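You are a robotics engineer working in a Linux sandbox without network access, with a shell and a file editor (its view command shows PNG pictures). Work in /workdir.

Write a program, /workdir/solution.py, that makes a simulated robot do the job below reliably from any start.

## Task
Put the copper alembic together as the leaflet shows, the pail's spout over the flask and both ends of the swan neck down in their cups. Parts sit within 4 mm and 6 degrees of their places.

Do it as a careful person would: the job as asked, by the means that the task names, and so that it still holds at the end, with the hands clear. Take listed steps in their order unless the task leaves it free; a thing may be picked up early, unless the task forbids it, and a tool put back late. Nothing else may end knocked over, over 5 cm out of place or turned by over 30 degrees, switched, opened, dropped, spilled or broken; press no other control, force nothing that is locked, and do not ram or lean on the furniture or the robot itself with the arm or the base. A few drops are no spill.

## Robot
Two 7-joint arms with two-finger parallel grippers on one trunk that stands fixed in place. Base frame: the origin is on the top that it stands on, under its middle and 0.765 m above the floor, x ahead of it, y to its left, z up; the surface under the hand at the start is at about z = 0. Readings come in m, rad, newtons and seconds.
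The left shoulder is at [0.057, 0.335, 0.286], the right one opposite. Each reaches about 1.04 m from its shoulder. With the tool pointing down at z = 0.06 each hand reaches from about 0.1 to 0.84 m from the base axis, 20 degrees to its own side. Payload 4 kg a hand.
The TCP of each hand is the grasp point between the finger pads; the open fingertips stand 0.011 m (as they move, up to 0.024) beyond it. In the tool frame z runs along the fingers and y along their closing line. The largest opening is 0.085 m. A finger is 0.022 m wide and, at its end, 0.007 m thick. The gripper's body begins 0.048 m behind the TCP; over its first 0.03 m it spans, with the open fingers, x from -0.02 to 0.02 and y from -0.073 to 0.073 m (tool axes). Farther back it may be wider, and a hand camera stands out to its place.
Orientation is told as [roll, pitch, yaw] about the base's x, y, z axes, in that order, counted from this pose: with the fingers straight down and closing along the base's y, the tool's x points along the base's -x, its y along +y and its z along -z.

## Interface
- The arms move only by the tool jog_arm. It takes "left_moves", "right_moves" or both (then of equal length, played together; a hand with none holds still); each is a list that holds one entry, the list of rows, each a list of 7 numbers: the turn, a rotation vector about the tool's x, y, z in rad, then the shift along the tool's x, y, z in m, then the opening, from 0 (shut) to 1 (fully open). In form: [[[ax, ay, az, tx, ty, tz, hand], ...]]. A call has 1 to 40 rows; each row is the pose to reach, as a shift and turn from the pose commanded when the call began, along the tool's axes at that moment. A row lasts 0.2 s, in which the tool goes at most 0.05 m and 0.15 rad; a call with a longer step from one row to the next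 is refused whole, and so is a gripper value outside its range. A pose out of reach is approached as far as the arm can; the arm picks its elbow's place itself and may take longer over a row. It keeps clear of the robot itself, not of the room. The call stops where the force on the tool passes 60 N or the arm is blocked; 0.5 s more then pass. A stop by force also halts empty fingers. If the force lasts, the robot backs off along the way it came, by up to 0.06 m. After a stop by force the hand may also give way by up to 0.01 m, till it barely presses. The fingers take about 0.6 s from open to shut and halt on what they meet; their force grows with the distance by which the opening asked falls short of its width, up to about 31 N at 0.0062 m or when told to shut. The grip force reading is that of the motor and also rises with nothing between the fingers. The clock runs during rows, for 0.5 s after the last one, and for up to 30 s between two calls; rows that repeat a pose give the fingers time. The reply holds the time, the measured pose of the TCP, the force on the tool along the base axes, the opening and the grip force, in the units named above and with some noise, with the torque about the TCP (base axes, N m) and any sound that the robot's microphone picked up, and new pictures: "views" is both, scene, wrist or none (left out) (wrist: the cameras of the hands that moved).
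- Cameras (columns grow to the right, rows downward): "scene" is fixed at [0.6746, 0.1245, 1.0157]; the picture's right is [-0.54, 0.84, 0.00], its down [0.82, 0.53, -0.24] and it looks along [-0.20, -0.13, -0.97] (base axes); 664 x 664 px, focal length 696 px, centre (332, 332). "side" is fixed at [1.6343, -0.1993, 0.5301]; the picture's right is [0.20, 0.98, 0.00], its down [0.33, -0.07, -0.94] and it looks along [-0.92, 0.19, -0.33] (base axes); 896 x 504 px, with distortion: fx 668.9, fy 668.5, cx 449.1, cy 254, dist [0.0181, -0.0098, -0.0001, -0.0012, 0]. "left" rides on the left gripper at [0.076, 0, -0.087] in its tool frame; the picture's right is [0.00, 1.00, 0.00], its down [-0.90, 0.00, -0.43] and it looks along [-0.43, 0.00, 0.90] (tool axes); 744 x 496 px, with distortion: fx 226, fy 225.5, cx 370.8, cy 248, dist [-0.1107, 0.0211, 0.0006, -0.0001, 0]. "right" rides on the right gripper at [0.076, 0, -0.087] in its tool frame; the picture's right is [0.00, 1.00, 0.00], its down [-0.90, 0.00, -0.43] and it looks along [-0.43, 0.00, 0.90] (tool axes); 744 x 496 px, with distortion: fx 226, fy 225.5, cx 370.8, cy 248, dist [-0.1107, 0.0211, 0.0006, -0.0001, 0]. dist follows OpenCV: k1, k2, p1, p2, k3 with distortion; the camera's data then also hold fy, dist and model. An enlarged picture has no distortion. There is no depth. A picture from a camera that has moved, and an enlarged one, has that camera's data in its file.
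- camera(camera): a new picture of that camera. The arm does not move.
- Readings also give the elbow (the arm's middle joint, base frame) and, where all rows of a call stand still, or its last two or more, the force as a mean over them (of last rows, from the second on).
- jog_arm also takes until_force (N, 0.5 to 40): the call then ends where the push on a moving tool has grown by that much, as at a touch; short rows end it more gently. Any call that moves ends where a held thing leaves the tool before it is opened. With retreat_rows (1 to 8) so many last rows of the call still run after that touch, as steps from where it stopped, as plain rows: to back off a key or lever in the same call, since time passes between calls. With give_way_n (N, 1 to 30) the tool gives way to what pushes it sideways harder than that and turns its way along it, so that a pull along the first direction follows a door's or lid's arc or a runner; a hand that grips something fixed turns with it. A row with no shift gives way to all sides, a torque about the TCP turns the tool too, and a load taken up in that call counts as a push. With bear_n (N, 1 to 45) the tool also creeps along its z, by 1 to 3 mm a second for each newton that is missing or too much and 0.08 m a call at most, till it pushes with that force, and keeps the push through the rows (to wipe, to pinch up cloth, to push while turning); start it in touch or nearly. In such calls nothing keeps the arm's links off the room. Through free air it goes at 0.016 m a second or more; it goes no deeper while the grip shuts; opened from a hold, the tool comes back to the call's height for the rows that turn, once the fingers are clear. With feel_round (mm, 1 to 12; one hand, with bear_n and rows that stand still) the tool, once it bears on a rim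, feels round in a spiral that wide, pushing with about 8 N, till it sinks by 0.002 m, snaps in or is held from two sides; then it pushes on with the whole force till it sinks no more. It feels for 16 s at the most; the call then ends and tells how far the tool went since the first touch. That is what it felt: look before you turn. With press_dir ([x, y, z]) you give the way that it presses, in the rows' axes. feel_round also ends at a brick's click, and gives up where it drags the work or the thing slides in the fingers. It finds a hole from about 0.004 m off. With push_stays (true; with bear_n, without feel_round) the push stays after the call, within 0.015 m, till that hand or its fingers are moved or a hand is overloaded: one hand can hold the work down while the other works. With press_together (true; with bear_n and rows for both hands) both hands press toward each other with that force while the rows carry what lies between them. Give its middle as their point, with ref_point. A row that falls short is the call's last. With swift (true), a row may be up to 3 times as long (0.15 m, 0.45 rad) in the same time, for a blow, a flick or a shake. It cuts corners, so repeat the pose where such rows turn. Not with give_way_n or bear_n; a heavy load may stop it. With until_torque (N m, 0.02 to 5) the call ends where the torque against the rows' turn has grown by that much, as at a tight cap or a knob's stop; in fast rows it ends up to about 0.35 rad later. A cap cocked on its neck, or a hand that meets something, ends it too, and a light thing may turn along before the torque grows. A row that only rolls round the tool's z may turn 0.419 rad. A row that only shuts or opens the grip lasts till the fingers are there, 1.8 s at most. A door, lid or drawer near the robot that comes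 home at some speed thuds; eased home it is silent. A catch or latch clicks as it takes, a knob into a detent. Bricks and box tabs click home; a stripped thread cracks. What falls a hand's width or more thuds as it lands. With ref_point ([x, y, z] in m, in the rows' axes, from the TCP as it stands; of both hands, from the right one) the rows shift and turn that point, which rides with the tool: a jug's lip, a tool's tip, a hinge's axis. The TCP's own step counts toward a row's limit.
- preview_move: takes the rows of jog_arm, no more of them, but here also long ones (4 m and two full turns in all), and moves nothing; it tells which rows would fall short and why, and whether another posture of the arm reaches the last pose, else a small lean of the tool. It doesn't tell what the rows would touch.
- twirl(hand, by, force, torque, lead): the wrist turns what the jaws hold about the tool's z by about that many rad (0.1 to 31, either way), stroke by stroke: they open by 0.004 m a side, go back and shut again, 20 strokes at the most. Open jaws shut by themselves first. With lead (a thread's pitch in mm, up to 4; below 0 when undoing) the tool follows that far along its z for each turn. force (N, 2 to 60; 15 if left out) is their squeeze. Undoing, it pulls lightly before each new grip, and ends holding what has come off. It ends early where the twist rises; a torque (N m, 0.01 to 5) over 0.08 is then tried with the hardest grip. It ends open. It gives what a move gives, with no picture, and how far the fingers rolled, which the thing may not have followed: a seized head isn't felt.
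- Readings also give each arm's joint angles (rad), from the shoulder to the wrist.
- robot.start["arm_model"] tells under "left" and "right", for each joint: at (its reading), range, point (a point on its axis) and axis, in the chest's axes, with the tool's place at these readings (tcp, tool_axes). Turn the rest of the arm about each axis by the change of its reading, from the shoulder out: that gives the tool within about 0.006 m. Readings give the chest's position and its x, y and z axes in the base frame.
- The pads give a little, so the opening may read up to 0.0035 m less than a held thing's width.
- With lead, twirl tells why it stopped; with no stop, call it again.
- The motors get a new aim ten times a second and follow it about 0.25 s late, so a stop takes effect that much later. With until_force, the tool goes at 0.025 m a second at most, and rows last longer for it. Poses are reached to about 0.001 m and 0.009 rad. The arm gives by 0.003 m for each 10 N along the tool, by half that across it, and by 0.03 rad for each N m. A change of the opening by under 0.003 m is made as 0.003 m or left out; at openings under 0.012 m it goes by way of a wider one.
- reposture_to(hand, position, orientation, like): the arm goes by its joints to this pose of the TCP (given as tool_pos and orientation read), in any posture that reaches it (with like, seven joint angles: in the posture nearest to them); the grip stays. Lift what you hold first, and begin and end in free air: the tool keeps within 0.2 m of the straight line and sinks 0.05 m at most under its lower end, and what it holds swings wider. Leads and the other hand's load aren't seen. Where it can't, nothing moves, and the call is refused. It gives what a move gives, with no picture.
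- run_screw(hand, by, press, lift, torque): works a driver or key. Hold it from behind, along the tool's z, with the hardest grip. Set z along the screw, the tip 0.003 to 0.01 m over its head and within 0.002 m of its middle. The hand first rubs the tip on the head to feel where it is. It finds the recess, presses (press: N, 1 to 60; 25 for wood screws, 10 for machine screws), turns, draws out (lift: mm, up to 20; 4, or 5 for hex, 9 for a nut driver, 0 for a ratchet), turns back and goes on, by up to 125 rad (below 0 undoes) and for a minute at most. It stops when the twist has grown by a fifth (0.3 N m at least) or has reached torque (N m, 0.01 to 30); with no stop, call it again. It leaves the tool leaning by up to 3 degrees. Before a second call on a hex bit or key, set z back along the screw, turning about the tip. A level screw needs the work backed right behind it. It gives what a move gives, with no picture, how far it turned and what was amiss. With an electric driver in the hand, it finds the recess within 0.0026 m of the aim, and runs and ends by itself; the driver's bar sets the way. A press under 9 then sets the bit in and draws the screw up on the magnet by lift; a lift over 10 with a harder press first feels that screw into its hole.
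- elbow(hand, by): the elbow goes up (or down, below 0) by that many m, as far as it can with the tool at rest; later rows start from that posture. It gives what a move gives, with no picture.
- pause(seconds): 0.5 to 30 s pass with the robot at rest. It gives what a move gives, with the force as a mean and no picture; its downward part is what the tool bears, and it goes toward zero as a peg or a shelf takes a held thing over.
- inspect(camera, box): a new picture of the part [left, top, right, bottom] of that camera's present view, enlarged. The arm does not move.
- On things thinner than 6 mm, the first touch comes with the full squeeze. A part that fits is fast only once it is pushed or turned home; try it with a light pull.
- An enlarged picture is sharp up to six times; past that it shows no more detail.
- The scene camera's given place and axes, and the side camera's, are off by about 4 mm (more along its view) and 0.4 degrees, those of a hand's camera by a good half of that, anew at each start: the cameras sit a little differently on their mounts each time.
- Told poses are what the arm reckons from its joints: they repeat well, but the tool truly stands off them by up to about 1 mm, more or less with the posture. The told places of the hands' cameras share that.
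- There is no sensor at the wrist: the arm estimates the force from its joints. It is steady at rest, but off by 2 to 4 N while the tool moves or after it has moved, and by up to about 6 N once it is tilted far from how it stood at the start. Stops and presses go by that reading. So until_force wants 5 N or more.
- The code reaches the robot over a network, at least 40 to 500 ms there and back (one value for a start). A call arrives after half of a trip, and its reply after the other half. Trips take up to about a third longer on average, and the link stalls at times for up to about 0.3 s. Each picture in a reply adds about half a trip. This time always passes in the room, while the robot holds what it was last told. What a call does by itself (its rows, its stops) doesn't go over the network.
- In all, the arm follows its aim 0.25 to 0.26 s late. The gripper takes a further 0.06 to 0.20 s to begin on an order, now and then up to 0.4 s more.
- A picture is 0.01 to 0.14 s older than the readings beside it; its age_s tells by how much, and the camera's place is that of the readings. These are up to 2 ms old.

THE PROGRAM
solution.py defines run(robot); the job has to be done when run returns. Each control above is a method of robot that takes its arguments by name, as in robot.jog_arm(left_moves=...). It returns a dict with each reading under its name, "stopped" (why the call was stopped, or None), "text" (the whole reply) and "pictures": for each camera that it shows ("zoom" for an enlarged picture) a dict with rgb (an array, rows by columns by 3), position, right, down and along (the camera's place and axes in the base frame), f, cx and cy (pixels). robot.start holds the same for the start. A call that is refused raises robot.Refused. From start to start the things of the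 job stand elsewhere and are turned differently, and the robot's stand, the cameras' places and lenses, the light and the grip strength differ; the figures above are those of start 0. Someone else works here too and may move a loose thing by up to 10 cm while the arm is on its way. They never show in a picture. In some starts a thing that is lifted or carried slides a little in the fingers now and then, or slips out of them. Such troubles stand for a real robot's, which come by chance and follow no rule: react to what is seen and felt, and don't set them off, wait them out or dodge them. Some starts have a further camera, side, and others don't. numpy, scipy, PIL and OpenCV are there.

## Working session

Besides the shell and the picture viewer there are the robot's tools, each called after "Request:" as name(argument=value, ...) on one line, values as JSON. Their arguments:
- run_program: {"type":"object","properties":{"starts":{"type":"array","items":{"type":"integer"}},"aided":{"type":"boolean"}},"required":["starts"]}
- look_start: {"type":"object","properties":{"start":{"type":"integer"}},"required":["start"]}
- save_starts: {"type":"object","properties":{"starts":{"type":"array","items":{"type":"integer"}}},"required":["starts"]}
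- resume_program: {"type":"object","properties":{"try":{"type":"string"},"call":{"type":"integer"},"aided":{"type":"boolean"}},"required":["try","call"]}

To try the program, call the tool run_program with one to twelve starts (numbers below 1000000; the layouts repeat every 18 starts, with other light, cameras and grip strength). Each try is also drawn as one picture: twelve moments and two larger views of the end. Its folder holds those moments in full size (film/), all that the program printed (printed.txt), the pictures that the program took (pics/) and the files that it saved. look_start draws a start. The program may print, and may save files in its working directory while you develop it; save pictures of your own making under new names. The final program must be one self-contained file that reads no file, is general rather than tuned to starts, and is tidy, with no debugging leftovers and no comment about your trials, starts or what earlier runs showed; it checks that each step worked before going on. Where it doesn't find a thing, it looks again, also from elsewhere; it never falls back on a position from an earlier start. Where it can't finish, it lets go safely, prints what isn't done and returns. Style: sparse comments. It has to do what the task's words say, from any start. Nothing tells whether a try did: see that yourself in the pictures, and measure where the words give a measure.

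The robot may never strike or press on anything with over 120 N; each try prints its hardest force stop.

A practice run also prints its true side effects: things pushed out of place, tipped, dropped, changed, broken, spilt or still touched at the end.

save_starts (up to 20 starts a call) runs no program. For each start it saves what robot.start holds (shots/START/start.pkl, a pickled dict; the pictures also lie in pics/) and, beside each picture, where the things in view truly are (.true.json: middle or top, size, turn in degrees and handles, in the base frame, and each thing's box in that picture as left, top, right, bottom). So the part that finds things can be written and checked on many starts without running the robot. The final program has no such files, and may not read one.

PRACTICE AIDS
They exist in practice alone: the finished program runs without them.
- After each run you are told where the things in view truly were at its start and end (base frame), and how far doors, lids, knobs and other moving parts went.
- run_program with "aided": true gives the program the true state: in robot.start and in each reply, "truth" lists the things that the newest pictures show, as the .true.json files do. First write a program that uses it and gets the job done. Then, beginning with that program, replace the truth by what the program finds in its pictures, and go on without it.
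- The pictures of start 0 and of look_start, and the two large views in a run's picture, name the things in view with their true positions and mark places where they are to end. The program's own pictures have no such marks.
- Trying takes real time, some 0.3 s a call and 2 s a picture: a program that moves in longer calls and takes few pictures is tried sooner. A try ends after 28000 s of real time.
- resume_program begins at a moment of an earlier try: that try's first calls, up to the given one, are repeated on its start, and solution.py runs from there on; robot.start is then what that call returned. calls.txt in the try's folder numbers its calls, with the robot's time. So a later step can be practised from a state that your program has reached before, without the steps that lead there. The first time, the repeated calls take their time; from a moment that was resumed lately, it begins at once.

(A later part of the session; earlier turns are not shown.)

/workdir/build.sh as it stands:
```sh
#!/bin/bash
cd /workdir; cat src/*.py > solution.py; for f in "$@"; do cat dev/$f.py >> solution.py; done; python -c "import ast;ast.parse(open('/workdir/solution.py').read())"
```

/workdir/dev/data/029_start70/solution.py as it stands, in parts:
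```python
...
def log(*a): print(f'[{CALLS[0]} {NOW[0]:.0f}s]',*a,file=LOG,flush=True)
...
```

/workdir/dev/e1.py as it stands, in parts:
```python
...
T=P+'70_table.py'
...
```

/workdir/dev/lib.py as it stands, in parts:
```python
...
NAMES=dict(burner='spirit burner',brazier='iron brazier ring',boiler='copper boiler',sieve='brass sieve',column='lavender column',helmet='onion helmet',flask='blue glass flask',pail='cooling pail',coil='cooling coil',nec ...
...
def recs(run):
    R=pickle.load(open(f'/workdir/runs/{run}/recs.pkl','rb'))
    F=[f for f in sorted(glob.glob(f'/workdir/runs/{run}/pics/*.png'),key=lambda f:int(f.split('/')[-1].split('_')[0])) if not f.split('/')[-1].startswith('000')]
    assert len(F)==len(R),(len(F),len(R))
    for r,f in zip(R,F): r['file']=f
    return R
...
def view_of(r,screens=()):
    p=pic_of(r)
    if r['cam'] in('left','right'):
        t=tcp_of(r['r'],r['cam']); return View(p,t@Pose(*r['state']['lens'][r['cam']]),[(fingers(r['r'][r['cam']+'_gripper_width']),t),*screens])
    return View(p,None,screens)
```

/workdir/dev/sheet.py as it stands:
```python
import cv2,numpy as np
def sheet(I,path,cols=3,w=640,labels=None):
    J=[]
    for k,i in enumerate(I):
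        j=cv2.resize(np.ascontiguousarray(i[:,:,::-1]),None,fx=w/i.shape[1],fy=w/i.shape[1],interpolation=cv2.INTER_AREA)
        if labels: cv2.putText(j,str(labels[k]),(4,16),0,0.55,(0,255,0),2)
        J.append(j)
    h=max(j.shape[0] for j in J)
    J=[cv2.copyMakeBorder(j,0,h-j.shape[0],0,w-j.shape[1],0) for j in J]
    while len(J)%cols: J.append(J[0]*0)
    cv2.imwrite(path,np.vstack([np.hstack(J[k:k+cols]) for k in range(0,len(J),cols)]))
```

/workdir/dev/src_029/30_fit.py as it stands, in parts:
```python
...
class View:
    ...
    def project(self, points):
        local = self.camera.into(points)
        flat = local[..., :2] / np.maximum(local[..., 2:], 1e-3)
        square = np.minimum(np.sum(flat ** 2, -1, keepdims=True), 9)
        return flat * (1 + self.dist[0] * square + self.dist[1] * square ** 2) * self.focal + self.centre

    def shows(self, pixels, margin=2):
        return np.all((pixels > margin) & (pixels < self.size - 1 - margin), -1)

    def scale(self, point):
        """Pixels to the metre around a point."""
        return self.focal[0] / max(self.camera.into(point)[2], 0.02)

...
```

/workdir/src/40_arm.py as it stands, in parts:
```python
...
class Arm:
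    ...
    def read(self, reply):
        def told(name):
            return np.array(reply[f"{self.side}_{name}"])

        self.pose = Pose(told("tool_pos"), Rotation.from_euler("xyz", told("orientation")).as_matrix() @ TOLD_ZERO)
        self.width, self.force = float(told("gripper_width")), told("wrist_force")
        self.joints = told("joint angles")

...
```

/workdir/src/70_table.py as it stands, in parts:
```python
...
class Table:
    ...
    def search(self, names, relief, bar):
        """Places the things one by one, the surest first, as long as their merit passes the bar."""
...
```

View /workdir/runs/030_start78/film.png

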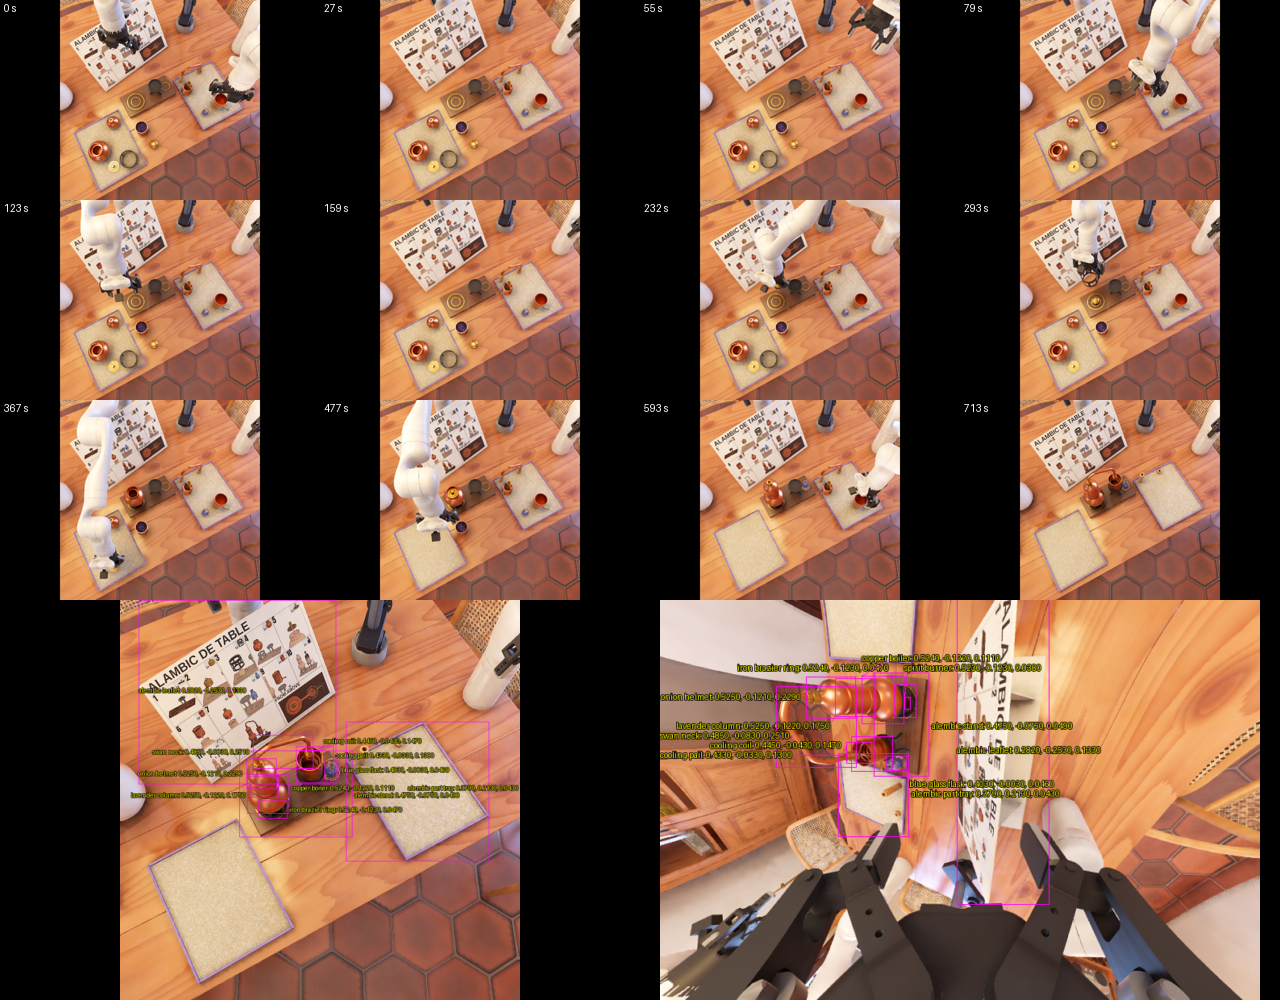

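```bash
cd /workdir && awk '$2>360 && $2<490 && /inspect/' runs/030_start78/calls.txt | tr '\n' ';'; ls runs/030_start78/pics | grep png | tr '\n' ' ' | cut -c1-900; cat > dev/s1.py <<'E'
import sys,glob,cv2
from sheet import sheet
run,a,b=sys.argv[1],int(sys.argv[2]),int(sys.argv[3])
F=[f for f in sorted(glob.glob(f'/workdir/runs/{run}/pics/*.png')) if a<=int(f.split('/')[-1].split('_')[0])<=b]
sheet([cv2.imread(f)[:,:,::-1] for f in F],'/workdir/view/s1.png',4,330,[f.split('/')[-1][:4] for f in F])
E
```

```text
147 360.1 s inspect;150 365.7 s inspect;157 380.0 s inspect;160 383.8 s inspect;166 394.4 s inspect;172 412.0 s inspect;176 422.0 s inspect;179 427.4 s inspect;182 432.7 s inspect;184 435.9 s inspect;191 453.8 s inspect;194 480.3 s inspect;197 485.6 s inspect;000_left.png 000_right.png 000_scene.png 000_side.png 009_zoom.png 017_zoom.png 022_right.png 034_left.png 037_left.png 041_left.png 045_left.png 047_left.png 057_right.png 062_zoom.png 067_zoom.png 071_zoom.png 074_zoom.png 077_zoom.png 086_zoom.png 096_zoom.png 099_zoom.png 104_zoom.png 107_zoom.png 110_zoom.png 117_zoom.png 129_zoom.png 132_zoom.png 135_zoom.png 141_zoom.png 145_zoom.png 152_zoom.png 155_zoom.png 158_zoom.png 165_zoom.png 168_zoom.png 175_zoom.png 179_zoom.png 182_zoom.png 190_zoom.png 193_zoom.png 200_zoom.png 207_zoom.png 211_zoom.png 214_zoom.png 218_zoom.png 220_zoom.png 227_zoom.png 231_zoom.png 234_zoom.png 238_zoom.png 241_zoom.png 248_zoom.png 250_zoom.png 253_zoom.png 257_zoom.png 261_zoom.png 267_zoom.png 270_zoom.png 273_zoom.png 277_zoom.png 280_zoom.png 286_zoom.png 288_zoom.png 291_zoom.png 294_zoom.png 297_zoom.png 300_zoom.png 306_zoom.png 309_zoom.png
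```

```bash
cd /workdir/dev && python s1.py 030_start78 152 214
```

```text
(no output)
```

View /workdir/view/s1.png

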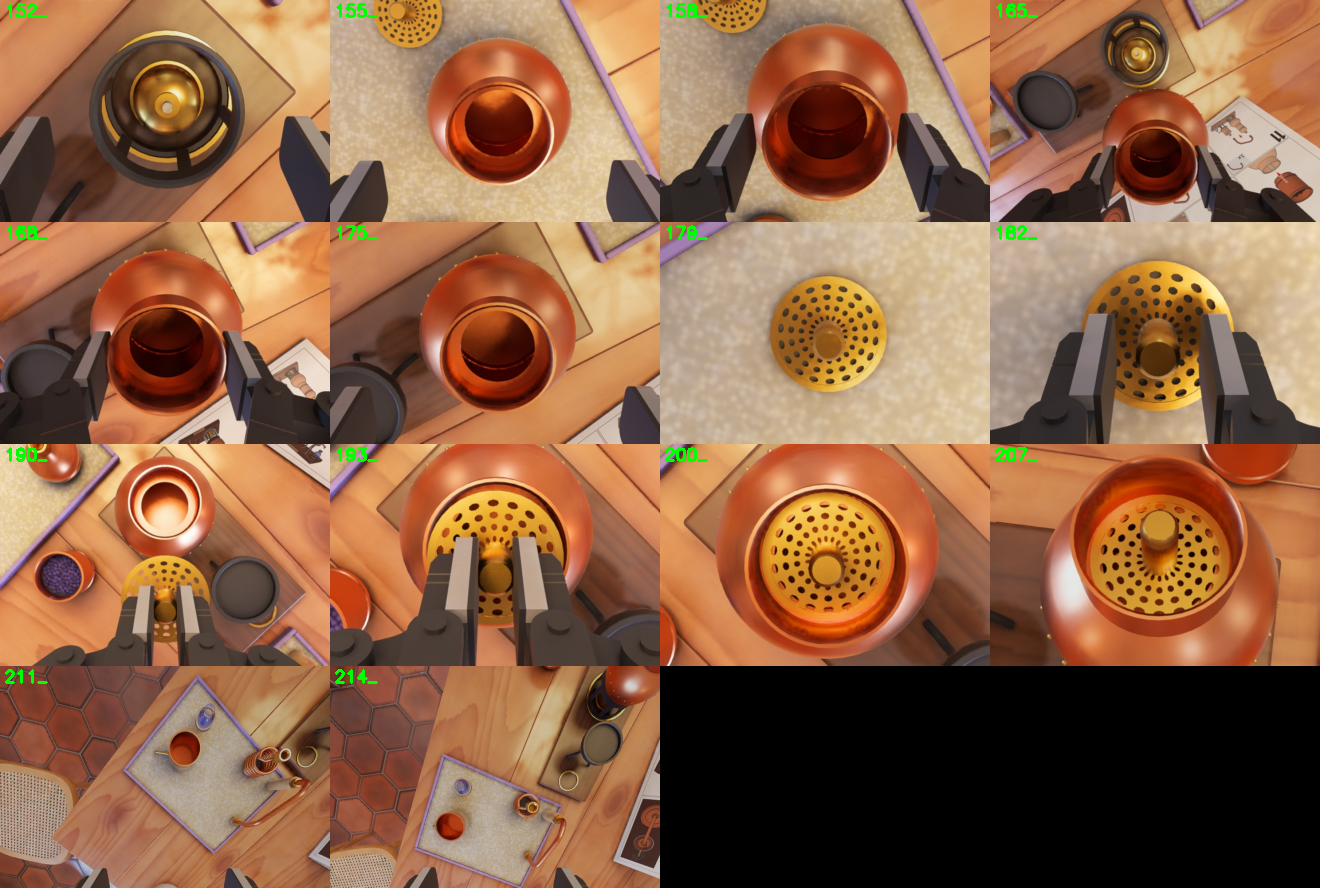

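```bash
cd /workdir && ./build.sh tail slip
```

```text
(no output)
```

Request:
run_program(starts=[70,72,73,75,80,81], aided=true)

```text
start 70: the program ran to its end; ended at 3325 s after 1233 calls; force stops 0; side effects: none; picture: runs/031_start70/film.png
truly, at the start (base frame, m): alembic stand middle [0.499, -0.049, 0.049], turned 134.0 degrees; spirit burner middle [0.733, 0.055, 0.02], turned -178.0 degrees; onion helmet middle [0.678, -0.163, 0.042], turned 134.0 degrees; iron brazier ring middle [0.88, -0.085, 0.037], turned -124.0 degrees; lavender column middle [0.754, -0.257, 0.038], turned 67.0 degrees; copper boiler middle [0.821, -0.179, 0.052], turned 134.0 degrees; swan neck middle [0.345, 0.141, 0.075], turned 134.0 degrees; brass sieve middle [0.656, -0.007, 0.015], turned -57.0 degrees; cooling coil middle [0.44, 0.185, 0.061], turned -137.0 degrees; cooling pail middle [0.429, 0.345, 0.046], turned -107.0 degrees; blue glass flask middle [0.334, 0.264, 0.036], turned 110.0 degrees; alembic leaflet middle [0.359, -0.21, 0.133], turned 133.0 degrees; alembic part tray middle [0.414, 0.249, 0.043], turned 134.0 degrees; flower bunch middle [0.641, -0.456, 0.254], turned 45.0 degrees; flower jug middle [0.668, -0.458, 0.101], turned -5.0 degrees; alembic part tray middle [0.795, -0.148, 0.007], turned 134.0 degrees
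truly, at the end (base frame, m): alembic stand middle [0.499, -0.049, 0.049], turned 134.0 degrees; spirit burner middle [0.546, -0.099, 0.038], turned -179.0 degrees; onion helmet middle [0.548, -0.097, 0.229], turned 76.0 degrees; iron brazier ring middle [0.547, -0.098, 0.047], turned -165.0 degrees; lavender column middle [0.548, -0.097, 0.175], turned 66.0 degrees; copper boiler middle [0.548, -0.097, 0.111], turned 135.0 degrees; swan neck middle [0.508, -0.058, 0.251], turned 135.0 degrees; brass sieve middle [0.548, -0.098, 0.148], turned -78.0 degrees; cooling coil middle [0.469, -0.018, 0.147], turned 105.0 degrees; cooling pail middle [0.458, -0.006, 0.13], turned 134.0 degrees; blue glass flask middle [0.428, 0.023, 0.046], turned 129.0 degrees; alembic leaflet middle [0.359, -0.21, 0.133], turned 133.0 degrees; alembic part tray middle [0.415, 0.249, 0.043], turned 134.0 degrees; flower bunch middle [0.641, -0.456, 0.254], turned 45.0 degrees
Setback: the right arm did not arrive (emulated slip).
Setback: the left arm did not arrive (emulated slip).
Setback: the right arm did not arrive (emulated slip).
Setback: the left arm did not arrive (emulated slip).
Setback: the left arm did not arrive (emulated slip).
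Setback: the left arm did not arrive (emulated slip).
Setback: the left arm did not arrive (emulated slip).
Setback: the neck is not where it was.
Setback: the neck is not where it was.
Setback: the left arm did not arrive (stopped in row 4 (left hand): the held thing left the tool; the commanded pose is now the measured one).
The alembic is put together.

start 72: the program ran to its end; ended at 2485 s after 871 calls; force stops 0; side effects: none; picture: runs/031_start72/film.png
truly, at the start (base frame, m): alembic stand middle [0.459, -0.029, 0.049], turned 134.0 degrees; spirit burner middle [0.832, -0.115, 0.028], turned 134.0 degrees; onion helmet middle [0.608, -0.163, 0.042], turned 134.0 degrees; iron brazier ring middle [0.607, 0.017, 0.029], turned -163.0 degrees; lavender column middle [0.668, -0.251, 0.038], turned 134.0 degrees; copper boiler middle [0.75, -0.179, 0.052], turned 134.0 degrees; swan neck middle [0.274, 0.141, 0.075], turned 134.0 degrees; brass sieve middle [0.702, 0.076, 0.015], turned -84.0 degrees; cooling coil middle [0.338, 0.187, 0.061], turned 111.0 degrees; cooling pail middle [0.418, 0.312, 0.046], turned 152.0 degrees; blue glass flask middle [0.292, 0.291, 0.036], turned -31.0 degrees; alembic leaflet middle [0.279, -0.218, 0.133], turned 137.0 degrees; alembic part tray middle [0.344, 0.249, 0.043], turned 134.0 degrees; flower bunch middle [0.57, -0.456, 0.254], turned 45.0 degrees; flower jug middle [0.598, -0.458, 0.101], turned -5.0 degrees; alembic part tray middle [0.725, -0.148, 0.007], turned 134.0 degrees
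truly, at the end (base frame, m): alembic stand middle [0.459, -0.029, 0.049], turned 134.0 degrees; spirit burner middle [0.506, -0.078, 0.038], turned 178.0 degrees; onion helmet middle [0.507, -0.077, 0.229], turned 134.0 degrees; iron brazier ring middle [0.506, -0.078, 0.047], turned -166.0 degrees; lavender column middle [0.507, -0.078, 0.175], turned 132.0 degrees; copper boiler middle [0.506, -0.078, 0.111], turned 133.0 degrees; swan neck middle [0.241, 0.069, 0.014], turned 37.0 degrees; brass sieve middle [0.506, -0.078, 0.148], turned -85.0 degrees; cooling coil middle [0.43, 0.002, 0.147], turned 141.0 degrees; cooling pail middle [0.418, 0.014, 0.13], turned 133.0 degrees; blue glass flask middle [0.389, 0.044, 0.046], turned 65.0 degrees; alembic leaflet middle [0.279, -0.218, 0.133], turned 137.0 degrees; flower bunch middle [0.57, -0.456, 0.254], turned 45.0 degrees; alembic part tray middle [0.344, 0.249, 0.043], turned 134.0 degrees
truly, parts that move: giftbox right inner wall turns from 90 (shut) to 0 (open) degrees: 0 at the start, 0 to 0 on the way, 0 at the end
Setback: the left arm did not arrive (emulated slip).
Setback: the left arm did not arrive (emulated slip).
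Setback: the left arm did not arrive (emulated slip).
Setback: the left arm did not arrive (emulated slip).
Setback: there is no room to handle the neck.
Setback: there is no room to handle the neck.
Setback: there is no room to handle the neck.
Setback: there is no room to handle the neck.
Not in place: neck.

start 73: the program ran to its end; ended at 4608 s after 1570 calls; force stops 0; side effects: none; picture: runs/031_start73/film.png
truly, at the start (base frame, m): alembic stand middle [0.49, -0.068, 0.049], turned 139.0 degrees; spirit burner middle [0.867, -0.15, 0.028], turned 134.0 degrees; onion helmet middle [0.643, -0.199, 0.042], turned 134.0 degrees; iron brazier ring middle [0.787, -0.074, 0.037], turned 134.0 degrees; lavender column middle [0.72, -0.298, 0.038], turned 71.0 degrees; copper boiler middle [0.786, -0.214, 0.052], turned 134.0 degrees; swan neck middle [0.31, 0.105, 0.075], turned 134.0 degrees; brass sieve middle [0.686, -0.016, 0.015], turned 9.0 degrees; cooling coil middle [0.299, 0.223, 0.061], turned -85.0 degrees; cooling pail middle [0.449, 0.303, 0.046], turned -45.0 degrees; blue glass flask middle [0.465, 0.202, 0.036], turned -150.0 degrees; flower bunch middle [0.606, -0.491, 0.254], turned 45.0 degrees; alembic leaflet middle [0.292, -0.255, 0.133], turned 117.0 degrees; alembic part tray middle [0.379, 0.213, 0.043], turned 134.0 degrees; flower jug middle [0.633, -0.493, 0.101], turned -5.0 degrees; alembic part tray middle [0.76, -0.183, 0.007], turned 134.0 degrees
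truly, at the end (base frame, m): alembic stand middle [0.49, -0.068, 0.049], turned 139.0 degrees; spirit burner middle [0.541, -0.112, 0.038], turned 168.0 degrees; onion helmet middle [0.543, -0.112, 0.229], turned 163.0 degrees; iron brazier ring middle [0.542, -0.113, 0.047], turned 139.0 degrees; lavender column middle [0.543, -0.113, 0.175], turned -95.0 degrees; copper boiler middle [0.543, -0.113, 0.111], turned 138.0 degrees; swan neck middle [0.319, 0.006, 0.021], turned 137.0 degrees; brass sieve middle [0.542, -0.113, 0.148], turned 13.0 degrees; cooling coil middle [0.458, -0.041, 0.147], turned 144.0 degrees; cooling pail middle [0.446, -0.029, 0.13], turned 139.0 degrees; blue glass flask middle [0.414, -0.001, 0.046], turned 95.0 degrees; alembic leaflet middle [0.3, -0.26, 0.133], turned 117.0 degrees; flower bunch middle [0.606, -0.491, 0.254], turned 45.0 degrees; alembic part tray middle [0.379, 0.213, 0.043], turned 134.0 degrees
truly, parts that move: giftbox right inner wall turns from 90 (shut) to 0 (open) degrees: 0 at the start, 0 to 0 on the way, 0 at the end
Setback: the right arm did not arrive (emulated slip).
Setback: the right arm did not arrive (emulated slip).
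Setback: the left arm did not arrive (emulated slip).
Setback: the left arm did not arrive (emulated slip).
Setback: the left arm did not arrive (stopped in row 11 (left hand): the held thing left the tool; the commanded pose is now the measured one).
Setback: the left arm did not arrive (emulated slip).
Setback: the left arm did not arrive (emulated slip).
Setback: the neck is not where it was.
Setback: the neck is not to be seen.
Setback: the neck is not to be seen.
Setback: the neck is not to be seen.
Not in place: neck.

start 75: the program ran to its end; ended at 3614 s after 1264 calls; force stops 0; side effects: none; picture: runs/031_start75/film.png
truly, at the start (base frame, m): alembic stand middle [0.44, -0.04, 0.049], turned 135.0 degrees; spirit burner middle [0.839, -0.104, 0.028], turned 135.0 degrees; onion helmet middle [0.616, -0.159, 0.042], turned 135.0 degrees; iron brazier ring middle [0.7, 0.096, 0.029], turned -83.0 degrees; lavender column middle [0.679, -0.244, 0.038], turned 135.0 degrees; copper boiler middle [0.759, -0.17, 0.052], turned 135.0 degrees; swan neck middle [0.274, 0.141, 0.075], turned 134.0 degrees; brass sieve middle [0.627, 0.0, 0.015], turned 14.0 degrees; cooling coil middle [0.346, 0.141, 0.061], turned 45.0 degrees; cooling pail middle [0.394, 0.279, 0.046], turned -45.0 degrees; blue glass flask middle [0.31, 0.329, 0.036], turned 115.0 degrees; alembic leaflet middle [0.296, -0.17, 0.133], turned 134.0 degrees; alembic part tray middle [0.344, 0.249, 0.043], turned 134.0 degrees; flower bunch middle [0.57, -0.456, 0.254], turned 45.0 degrees; alembic part tray middle [0.733, -0.14, 0.007], turned 135.0 degrees; flower jug middle [0.598, -0.458, 0.101], turned -5.0 degrees
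truly, at the end (base frame, m): alembic stand middle [0.44, -0.04, 0.049], turned 135.0 degrees; spirit burner middle [0.487, -0.088, 0.038], turned 121.0 degrees; onion helmet middle [0.489, -0.086, 0.229], turned 56.0 degrees; iron brazier ring middle [0.489, -0.088, 0.047], turned -105.0 degrees; lavender column middle [0.489, -0.087, 0.175], turned -94.0 degrees; copper boiler middle [0.489, -0.087, 0.111], turned 136.0 degrees; swan neck middle [0.415, 0.007, 0.114], turned 64.0 degrees; brass sieve middle [0.489, -0.087, 0.148], turned 15.0 degrees; cooling coil middle [0.409, -0.008, 0.147], turned 137.0 degrees; cooling pail middle [0.397, 0.003, 0.13], turned 136.0 degrees; blue glass flask middle [0.367, 0.033, 0.046], turned 175.0 degrees; alembic leaflet middle [0.296, -0.17, 0.133], turned 134.0 degrees; flower bunch middle [0.57, -0.456, 0.254], turned 45.0 degrees; alembic part tray middle [0.344, 0.249, 0.043], turned 134.0 degrees
Setback: the right arm did not arrive (emulated slip).
Setback: the right arm did not arrive (emulated slip).
Setback: the right arm did not arrive (stopped in row 10 (right hand): the held thing left the tool; the commanded pose is now the measured one).
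Setback: the left arm did not arrive (emulated slip).
Setback: the left arm did not arrive (emulated slip).
Setback: the left arm did not arrive (emulated slip).
Setback: the left arm did not arrive (emulated slip).
Setback: the neck is not to be seen.
Setback: the neck is not to be seen.
Setback: the neck is not to be seen.
Setback: the neck is not to be seen.
Not in place: neck.

start 80: the program ran to its end; ended at 3321 s after 1148 calls; force stops 0; side effects: none; picture: runs/031_start80/film.png
truly, at the start (base frame, m): alembic stand middle [0.503, -0.052, 0.049], turned 131.0 degrees; spirit burner middle [0.649, -0.023, 0.02], turned 142.0 degrees; onion helmet middle [0.687, -0.161, 0.042], turned 134.0 degrees; iron brazier ring middle [0.831, -0.036, 0.037], turned 134.0 degrees; lavender column middle [0.748, -0.248, 0.038], turned 134.0 degrees; copper boiler middle [0.83, -0.176, 0.052], turned 134.0 degrees; swan neck middle [0.336, 0.139, 0.075], turned 134.0 degrees; brass sieve middle [0.748, -0.078, 0.023], turned 55.0 degrees; cooling coil middle [0.466, 0.216, 0.061], turned 137.0 degrees; cooling pail middle [0.405, 0.359, 0.046], turned 178.0 degrees; blue glass flask middle [0.317, 0.256, 0.036], turned -29.0 degrees; alembic leaflet middle [0.306, -0.209, 0.133], turned 125.0 degrees; alembic part tray middle [0.405, 0.248, 0.043], turned 134.0 degrees; flower bunch middle [0.641, -0.456, 0.254], turned 45.0 degrees; flower jug middle [0.668, -0.458, 0.101], turned -5.0 degrees
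truly, at the end (base frame, m): alembic stand middle [0.503, -0.052, 0.049], turned 131.0 degrees; spirit burner middle [0.547, -0.102, 0.038], turned 138.0 degrees; onion helmet middle [0.546, -0.103, 0.229], turned 100.0 degrees; iron brazier ring middle [0.547, -0.104, 0.047], turned 131.0 degrees; lavender column middle [0.546, -0.104, 0.175], turned 133.0 degrees; copper boiler middle [0.546, -0.104, 0.111], turned 140.0 degrees; swan neck middle [0.51, -0.061, 0.251], turned 130.0 degrees; brass sieve middle [0.546, -0.105, 0.148], turned 52.0 degrees; cooling coil middle [0.474, -0.018, 0.147], turned 124.0 degrees; cooling pail middle [0.463, -0.006, 0.13], turned 131.0 degrees; blue glass flask middle [0.436, 0.025, 0.046], turned -106.0 degrees; alembic leaflet middle [0.305, -0.209, 0.133], turned 125.0 degrees; alembic part tray middle [0.404, 0.248, 0.043], turned 134.0 degrees; flower bunch middle [0.641, -0.456, 0.254], turned 45.0 degrees
truly, parts that move: giftbox right inner wall turns from 90 (shut) to 0 (open) degrees: 0 at the start, 0 to 0 on the way, 0 at the end
Setback: the helmet is not where it was.
Setback: the right arm did not arrive (stopped in row 11 (right hand): the held thing left the tool; the commanded pose is now the measured one).
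Setback: the left arm did not arrive (emulated slip).
Setback: the left arm did not arrive (emulated slip).
Setback: the left arm did not arrive (emulated slip).
Setback: the right arm did not arrive (stopped in row 5 (right hand): the held thing left the tool; the commanded pose is now the measured one).
Setback: the flask is not to be seen.
Setback: the left arm did not arrive (emulated slip).
The alembic is put together.

start 81: the program ran to its end; ended at 1713 s after 723 calls; force stops 0; side effects: alembic column on the floor; picture: runs/031_start81/film.png
truly, at the start (base frame, m): alembic stand middle [0.44, -0.04, 0.049], turned 135.0 degrees; spirit burner middle [0.597, 0.011, 0.02], turned 145.0 degrees; onion helmet middle [0.608, -0.163, 0.042], turned 134.0 degrees; iron brazier ring middle [0.752, -0.039, 0.037], turned 134.0 degrees; lavender column middle [0.685, 0.046, 0.03], turned 78.0 degrees; copper boiler middle [0.729, -0.21, 0.052], turned 122.0 degrees; swan neck middle [0.274, 0.141, 0.075], turned 134.0 degrees; brass sieve middle [0.68, -0.094, 0.023], turned 134.0 degrees; cooling coil middle [0.363, 0.164, 0.061], turned 134.0 degrees; cooling pail middle [0.476, 0.288, 0.046], turned 8.0 degrees; blue glass flask middle [0.309, 0.281, 0.036], turned 11.0 degrees; alembic leaflet middle [0.264, -0.227, 0.133], turned 123.0 degrees; alembic part tray middle [0.344, 0.249, 0.043], turned 134.0 degrees; flower bunch middle [0.57, -0.456, 0.254], turned 45.0 degrees; alembic part tray middle [0.725, -0.148, 0.007], turned 134.0 degrees; flower jug middle [0.598, -0.458, 0.101], turned -5.0 degrees
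truly, at the end (base frame, m): 
Setback: the right arm did not arrive (emulated slip).
Setback: the right arm did not arrive (stopped in row 6 (right hand): the held thing left the tool; the commanded pose is now the measured one).
Setback: the right arm did not arrive (emulated slip).
Setback: the left arm did not arrive (emulated slip).
Setback: the column is not to be seen.
Setback: the column is not to be seen.
Setback: the column is not to be seen.
Setback: the column is not to be seen.
Not in place: column, helmet, flask, pail, coil, neck.
```

```bash
cd /workdir && ./build.sh; for r in runs/031_*; do echo $r $(ls $r/pics | wc -l); cp -al $r dev/data/; done; for s in 70 72 73 75; do echo == $s; awk '/DROP neck/{f=1} f' runs/031_start$s/log.txt | grep -v "straighten\|SEARCH\|sits\|guarded\|hand e" | cut -c1-170 | head -16; done
```

```text
runs/031_start70 506
runs/031_start72 376
runs/031_start73 642
runs/031_start75 528
runs/031_start80 482
runs/031_start81 302
== 70
[850 2190s] DROP neck row 12 of 24 tcp [407.  47. 276.]
[850 2190s]    jog short left [115.2   0.6] joints [0.82, 0.36, 0.2, 1.52, -0.07, 1.27, 0.18] goal [457. -27. 348.] rows 24
[850 2190s] TROUBLE in put : the left arm did not arrive (emulated slip)
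[900 2314s] STUDY neck e0.88 at [379.  98.  17.] lean 91 guess off 31 | truth err [ 1.  1. -2.] tilt 90 cpu 79
[916 2382s] STUDY neck e0.88 at [379.  98.  17.] lean 90 guess off 1 | truth err [ 1.  1. -2.] tilt 90 cpu 81
[916 2382s] PLAN neck left [316.  87.  33.] w10 head -62->-125 tilt -19->70 FALLEN cpu 0.6
[920 2421s]   see take neck : neck e0.65 s0.99 shift [-1.4  0.7 -0. ] vs truth [-22.8  59.8  18.6] yaw 1
[920 2421s] TROUBLE in believe : the neck is not where it was
[1024 2692s] STUDY neck e0.51 at [ 845. -363.   55.] lean 31 guess off 44 | truth err [ 467. -460.   36.] tilt 90 cpu 72
[1024 2692s] TROUBLE in mount : the neck is not where it was
[1107 2939s] STUDY neck e0.99 at [379.  98.  19.] lean 90 guess off 30 | truth err [ 1.  1. -0.] tilt 90 cpu 69
[1123 3007s] STUDY neck e1.02 at [378.  98.  19.] lean 91 guess off 1 | truth err [0. 1. 0.] tilt 90 cpu 69
[1123 3007s] PLAN neck left [315.  88.  33.] w10 head -63->-128 tilt -19->71 FALLEN cpu 0.3
[1127 3046s]   see take neck : neck e0.83 s1.00 shift [-1.3  0.1  0. ] vs truth [-23.   59.6  22.7] yaw 0
[1130 3052s]   see take neck : neck e0.83 s1.00 shift [ 1.6  0.5 -0. ] vs truth [-21.4  60.1  22.7] yaw 0
[1132 3055s]    MOVED swan neck [0.378, 0.097, 0.019] -159.0 -> [0.381, 0.098, 0.019] -160.0 89
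== 72
[510 1259s] DROP neck row 14 of 26 tcp [392.  54. 291.]
[510 1259s]    jog short left [110.8   0.5] joints [0.64, 0.32, -0.08, 1.53, 0.02, 1.3, 0.09] goal [468.  -3. 348.] rows 26
[510 1259s] TROUBLE in put : the left arm did not arrive (emulated slip)
[557 1386s] STUDY neck e1.03 at [241.  69.  14.] lean 93 guess off 24 | truth err [-0.  0.  0.] tilt 92 cpu 67
[578 1470s] STUDY neck e0.96 at [241.  68.  15.] lean 92 guess off 1 | truth err [ 0. -1.  1.] tilt 92 cpu 69
[578 1470s] PLAN neck none cpu 0.2
[578 1470s] TROUBLE in detour : there is no room to handle the neck
[673 1775s] STUDY neck e1.08 at [241.  69.  14.] lean 93 guess off 25 | truth err [-0. -0.  0.] tilt 92 cpu 66
[693 1857s] STUDY neck e0.92 at [241.  68.  15.] lean 91 guess off 0 | truth err [-0. -1.  1.] tilt 92 cpu 88
[693 1857s] PLAN neck none cpu 0.3
[693 1857s] TROUBLE in detour : there is no room to handle the neck
[773 2110s] STUDY neck e1.05 at [241.  69.  15.] lean 93 guess off 26 | truth err [-0. -0.  1.] tilt 92 cpu 83
[793 2192s] STUDY neck e0.93 at [241.  68.  14.] lean 91 guess off 1 | truth err [-0. -1. -0.] tilt 92 cpu 77
[793 2192s] PLAN neck none cpu 0.2
[793 2192s] TROUBLE in detour : there is no room to handle the neck
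[844 2361s] STUDY neck e1.10 at [241.  69.  14.] lean 93 guess off 23 | truth err [-0.  0.  0.] tilt 92 cpu 76
== 73
[1009 2736s] DROP neck row 13 of 25 tcp [384.  -0. 280.]
[1009 2736s]    jog short left [113.4   2.6] joints [0.85, 0.27, 0.07, 1.64, -0.01, 1.05, -0.03] goal [438. -74. 348.] rows 25
[1009 2736s] TROUBLE in put : the left arm did not arrive (emulated slip)
[1070 2893s] STUDY neck e0.59 at [ 295. -124.   79.] lean 15 guess off 39 | truth err [ -24. -130.   58.] tilt 89 cpu 58
[1089 2965s] STUDY neck e0.50 at [ 416. -304.   64.] lean 5 guess off 35 | truth err [  97. -310.   43.] tilt 89 cpu 56
[1107 3037s] STUDY neck e0.48 at [419. 319.  20.] lean 101 guess off 41 | truth err [100. 313.  -1.] tilt 89 cpu 71
[1139 3157s] STUDY neck e0.38 at [361. 517.  58.] lean 1 guess off 40 | truth err [ 42. 511.  37.] tilt 89 cpu 69
[1139 3157s] TROUBLE in mount : the neck is not where it was
[1247 3486s] STUDY neck e0.57 at [308. -82.  77.] lean 7 guess off 25 | truth err [-11. -88.  56.] tilt 89 cpu 43
[1267 3562s] STUDY neck e0.41 at [ 393. -304.   55.] lean 25 guess off 15 | truth err [  74. -310.   34.] tilt 89 cpu 51
[1285 3635s] STUDY neck e0.19 at [447. 349.  63.] lean 0 guess off 1 | truth err [128. 343.  42.] tilt 89 cpu 66
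[1285 3635s] TROUBLE in mount : the neck is not to be seen
[1371 3908s] STUDY neck e0.47 at [ 292. -102.   64.] lean 12 guess off 22 | truth err [ -27. -108.   43.] tilt 89 cpu 45
[1390 3979s] STUDY neck e0.54 at [ 404. -273.   63.] lean 1 guess off 1 | truth err [  85. -279.   42.] tilt 89 cpu 46
[1408 4052s] STUDY neck e0.18 at [447. 349.  62.] lean 0 guess off 1 | truth err [128. 343.  41.] tilt 89 cpu 76
[1421 4105s] TROUBLE in mount : the neck is not to be seen
== 75
[779 1970s] DROP neck row 16 of 26 tcp [403.  28. 311.]
[779 1970s]    jog short left [71.2  0.5] joints [0.83, 0.36, 0.15, 1.4, -0.05, 1.39, 0.11] goal [449. -12. 347.] rows 26
[779 1970s] TROUBLE in put : the left arm did not arrive (emulated slip)
[830 2099s] STUDY neck e0.36 at [398. -52.  62.] lean 24 guess off 44 | truth err [-17. -59. -52.] tilt 80 cpu 60
[847 2170s] STUDY neck e0.45 at [236. 216.  23.] lean 101 guess off 36 | truth err [-179.  209.  -91.] tilt 80 cpu 76
[857 2224s] STUDY neck e0.56 at [300.  28.  29.] lean 104 guess off 32 | truth err [-115.   21.  -85.] tilt 80 cpu 66
[895 2354s] TROUBLE in mount : the neck is not to be seen
[989 2635s] STUDY neck e0.37 at [435.   0.  78.] lean 5 guess off 22 | truth err [ 20.  -7. -36.] tilt 80 cpu 50
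[1000 2691s] STUDY neck e0.58 at [297.  27.  31.] lean 109 guess off 33 | truth err [-118.   20.  -83.] tilt 80 cpu 69
[1017 2763s] STUDY neck e0.44 at [235. 217.  24.] lean 102 guess off 37 | truth err [-180.  210.  -90.] tilt 80 cpu 66
[1017 2763s] TROUBLE in mount : the neck is not to be seen
[1101 3008s] STUDY neck e0.33 at [395.  17.  49.] lean 66 guess off 37 | truth err [-20.  10. -65.] tilt 80 cpu 52
[1112 3064s] STUDY neck e0.58 at [309.  19.  11.] lean 84 guess off 40 | truth err [-106.   12. -103.] tilt 80 cpu 57
[1129 3136s] STUDY neck e0.46 at [235. 216.  24.] lean 103 guess off 36 | truth err [-180.  209.  -90.] tilt 80 cpu 60
[1143 3191s] TROUBLE in mount : the neck is not to be seen
[1189 3328s] STUDY neck e0.38 at [435.   5.  83.] lean 1 guess off 25 | truth err [ 20.  -2. -31.] tilt 80 cpu 41
```

```bash
cd /workdir/dev && cat > i2.py <<'E'
from lib import *
out=[];lab=[]
for run in sys.argv[2:]:
    R=recs(run); T=R[-1]['truth'][NAMES[sys.argv[1]]]; c=np.array(T['centre']); print(T); got=[]
    for r in R[::-1]:
        if r['truth'][NAMES[sys.argv[1]]]['centre']!=T['centre'] or not r['tag'].startswith('survey'): continue
        v=view_of(r); u=v.project(c)
        if v.shows(u,50):
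            h=int(0.13*v.scale(c)); got.append((r['call'],cv2.getRectSubPix(v.rgb,(2*h,2*h),tuple(u.astype(float)))))
    for k,im in got[::max(1,len(got)//4)][:4]: out.append(im); lab.append(f'{run[-2:]}:{k}')
sheet(out,'/workdir/view/i2.png',4,320,lab)
E
python i2.py neck 031_start72 031_start73 031_start75
```

```text
{'name': 'swan neck', 'centre': [0.241, 0.069, 0.014], 'size': [0.128, 0.016, 0.125], 'yaw': 37.0, 'tilt': 92, 'foot_top_z': [-0.002, 0.03]}
{'name': 'swan neck', 'centre': [0.319, 0.006, 0.021], 'size': [0.128, 0.016, 0.125], 'yaw': 137.0, 'tilt': 89, 'foot_top_z': [0.01, 0.031]}
{'name': 'swan neck', 'centre': [0.415, 0.007, 0.114], 'size': [0.128, 0.016, 0.125], 'yaw': 64.0, 'tilt': 80, 'foot_top_z': [0.039, 0.189]}
```

View /workdir/view/i2.png

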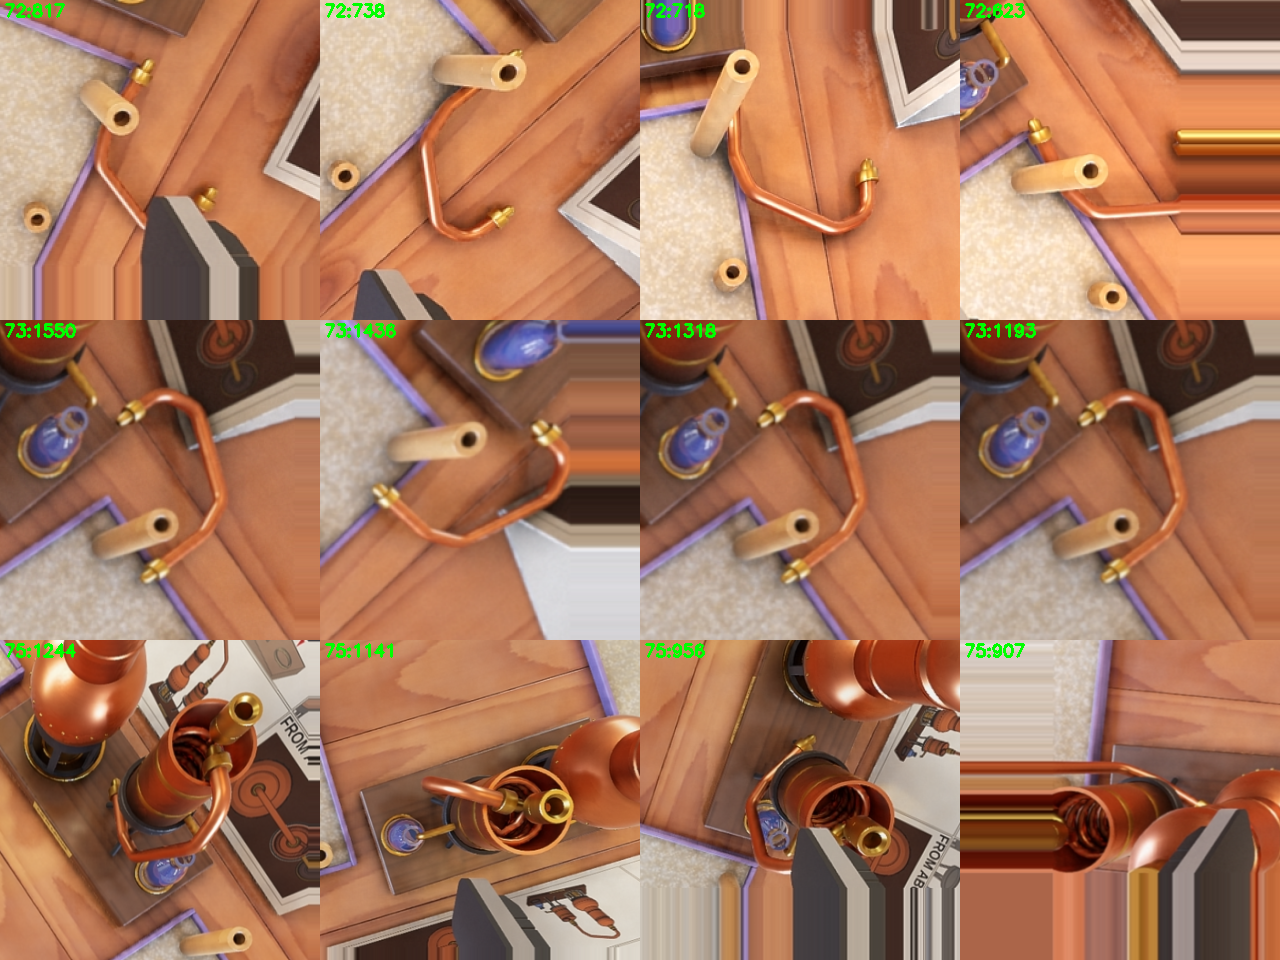

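```bash
cd /workdir && python - <<'E'
import glob,re,collections
C=collections.Counter(); n=0; per=collections.Counter()
for f in sorted(glob.glob('runs/*/log.txt')):
    L=open(f).read().split('\n'); name=None; k=0
    if not any('END' in l for l in L): continue
    for i,l in enumerate(L):
        m=re.search(r'(PLAN|SHIFT) (\w+)',l)
        if m: name=m.group(2)
        if '!!' in l and 'left the tool' in l:
            k+=1; C[name]+=1
            if name in('neck','coil','pail'): print(f[5:-8],name,l[l.index(' at ['):][:60])
    if 'DROP' not in ''.join(L): per[k]+=1
print(C,per)
E
```

```text
Traceback (most recent call last):
  File "<stdin>", line 11, in <module>
ValueError: substring not found
```

```bash
cd /workdir && cat > dev/slips.py <<'E'
import glob,re,collections
C=collections.Counter(); n=0; per=collections.Counter()
for f in sorted(glob.glob('/workdir/runs/*/log.txt')):
    L=open(f).read().split('\n'); name=None; k=0
    if not any('END' in l for l in L): continue
    for i,l in enumerate(L):
        m=re.search(r'(PLAN|SHIFT) (\w+)',l)
        if m: name=m.group(2)
        if '!!' in l and 'left the tool' in l:
            k+=1; C[name]+=1
            if name in('neck','coil','pail'): print(f[14:-8],name,l[l.find(' at ['):][:60])
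    if 'DROP' not in ''.join(L): per[k]+=1
print(C,per)
E
python dev/slips.py
```

```text
009_start9 pail ]
018_start45 pail  at [0.4595, 0.2822, 0.107] rows 33
018_start45 pail  at [0.4344, 0.2014, 0.1774] rows 33
019_start49 coil  at [0.4768, 0.3216, 0.1586] rows 23
019_start51 neck  at [0.4497, 0.0681, 0.0785] rows 29
031_start70 neck  at [0.3161, 0.0884, 0.0632] rows 17
031_start73 pail  at [0.4463, 0.1886, 0.1275] rows 18
031_start80 coil  at [0.4764, -0.0161, 0.1977] rows 11
Counter({'burner': 6, 'pail': 4, 'boiler': 4, 'helmet': 4, 'brazier': 3, 'sieve': 2, 'coil': 2, 'neck': 2, 'column': 2}) Counter({0: 20, 1: 5, 2: 3})
```

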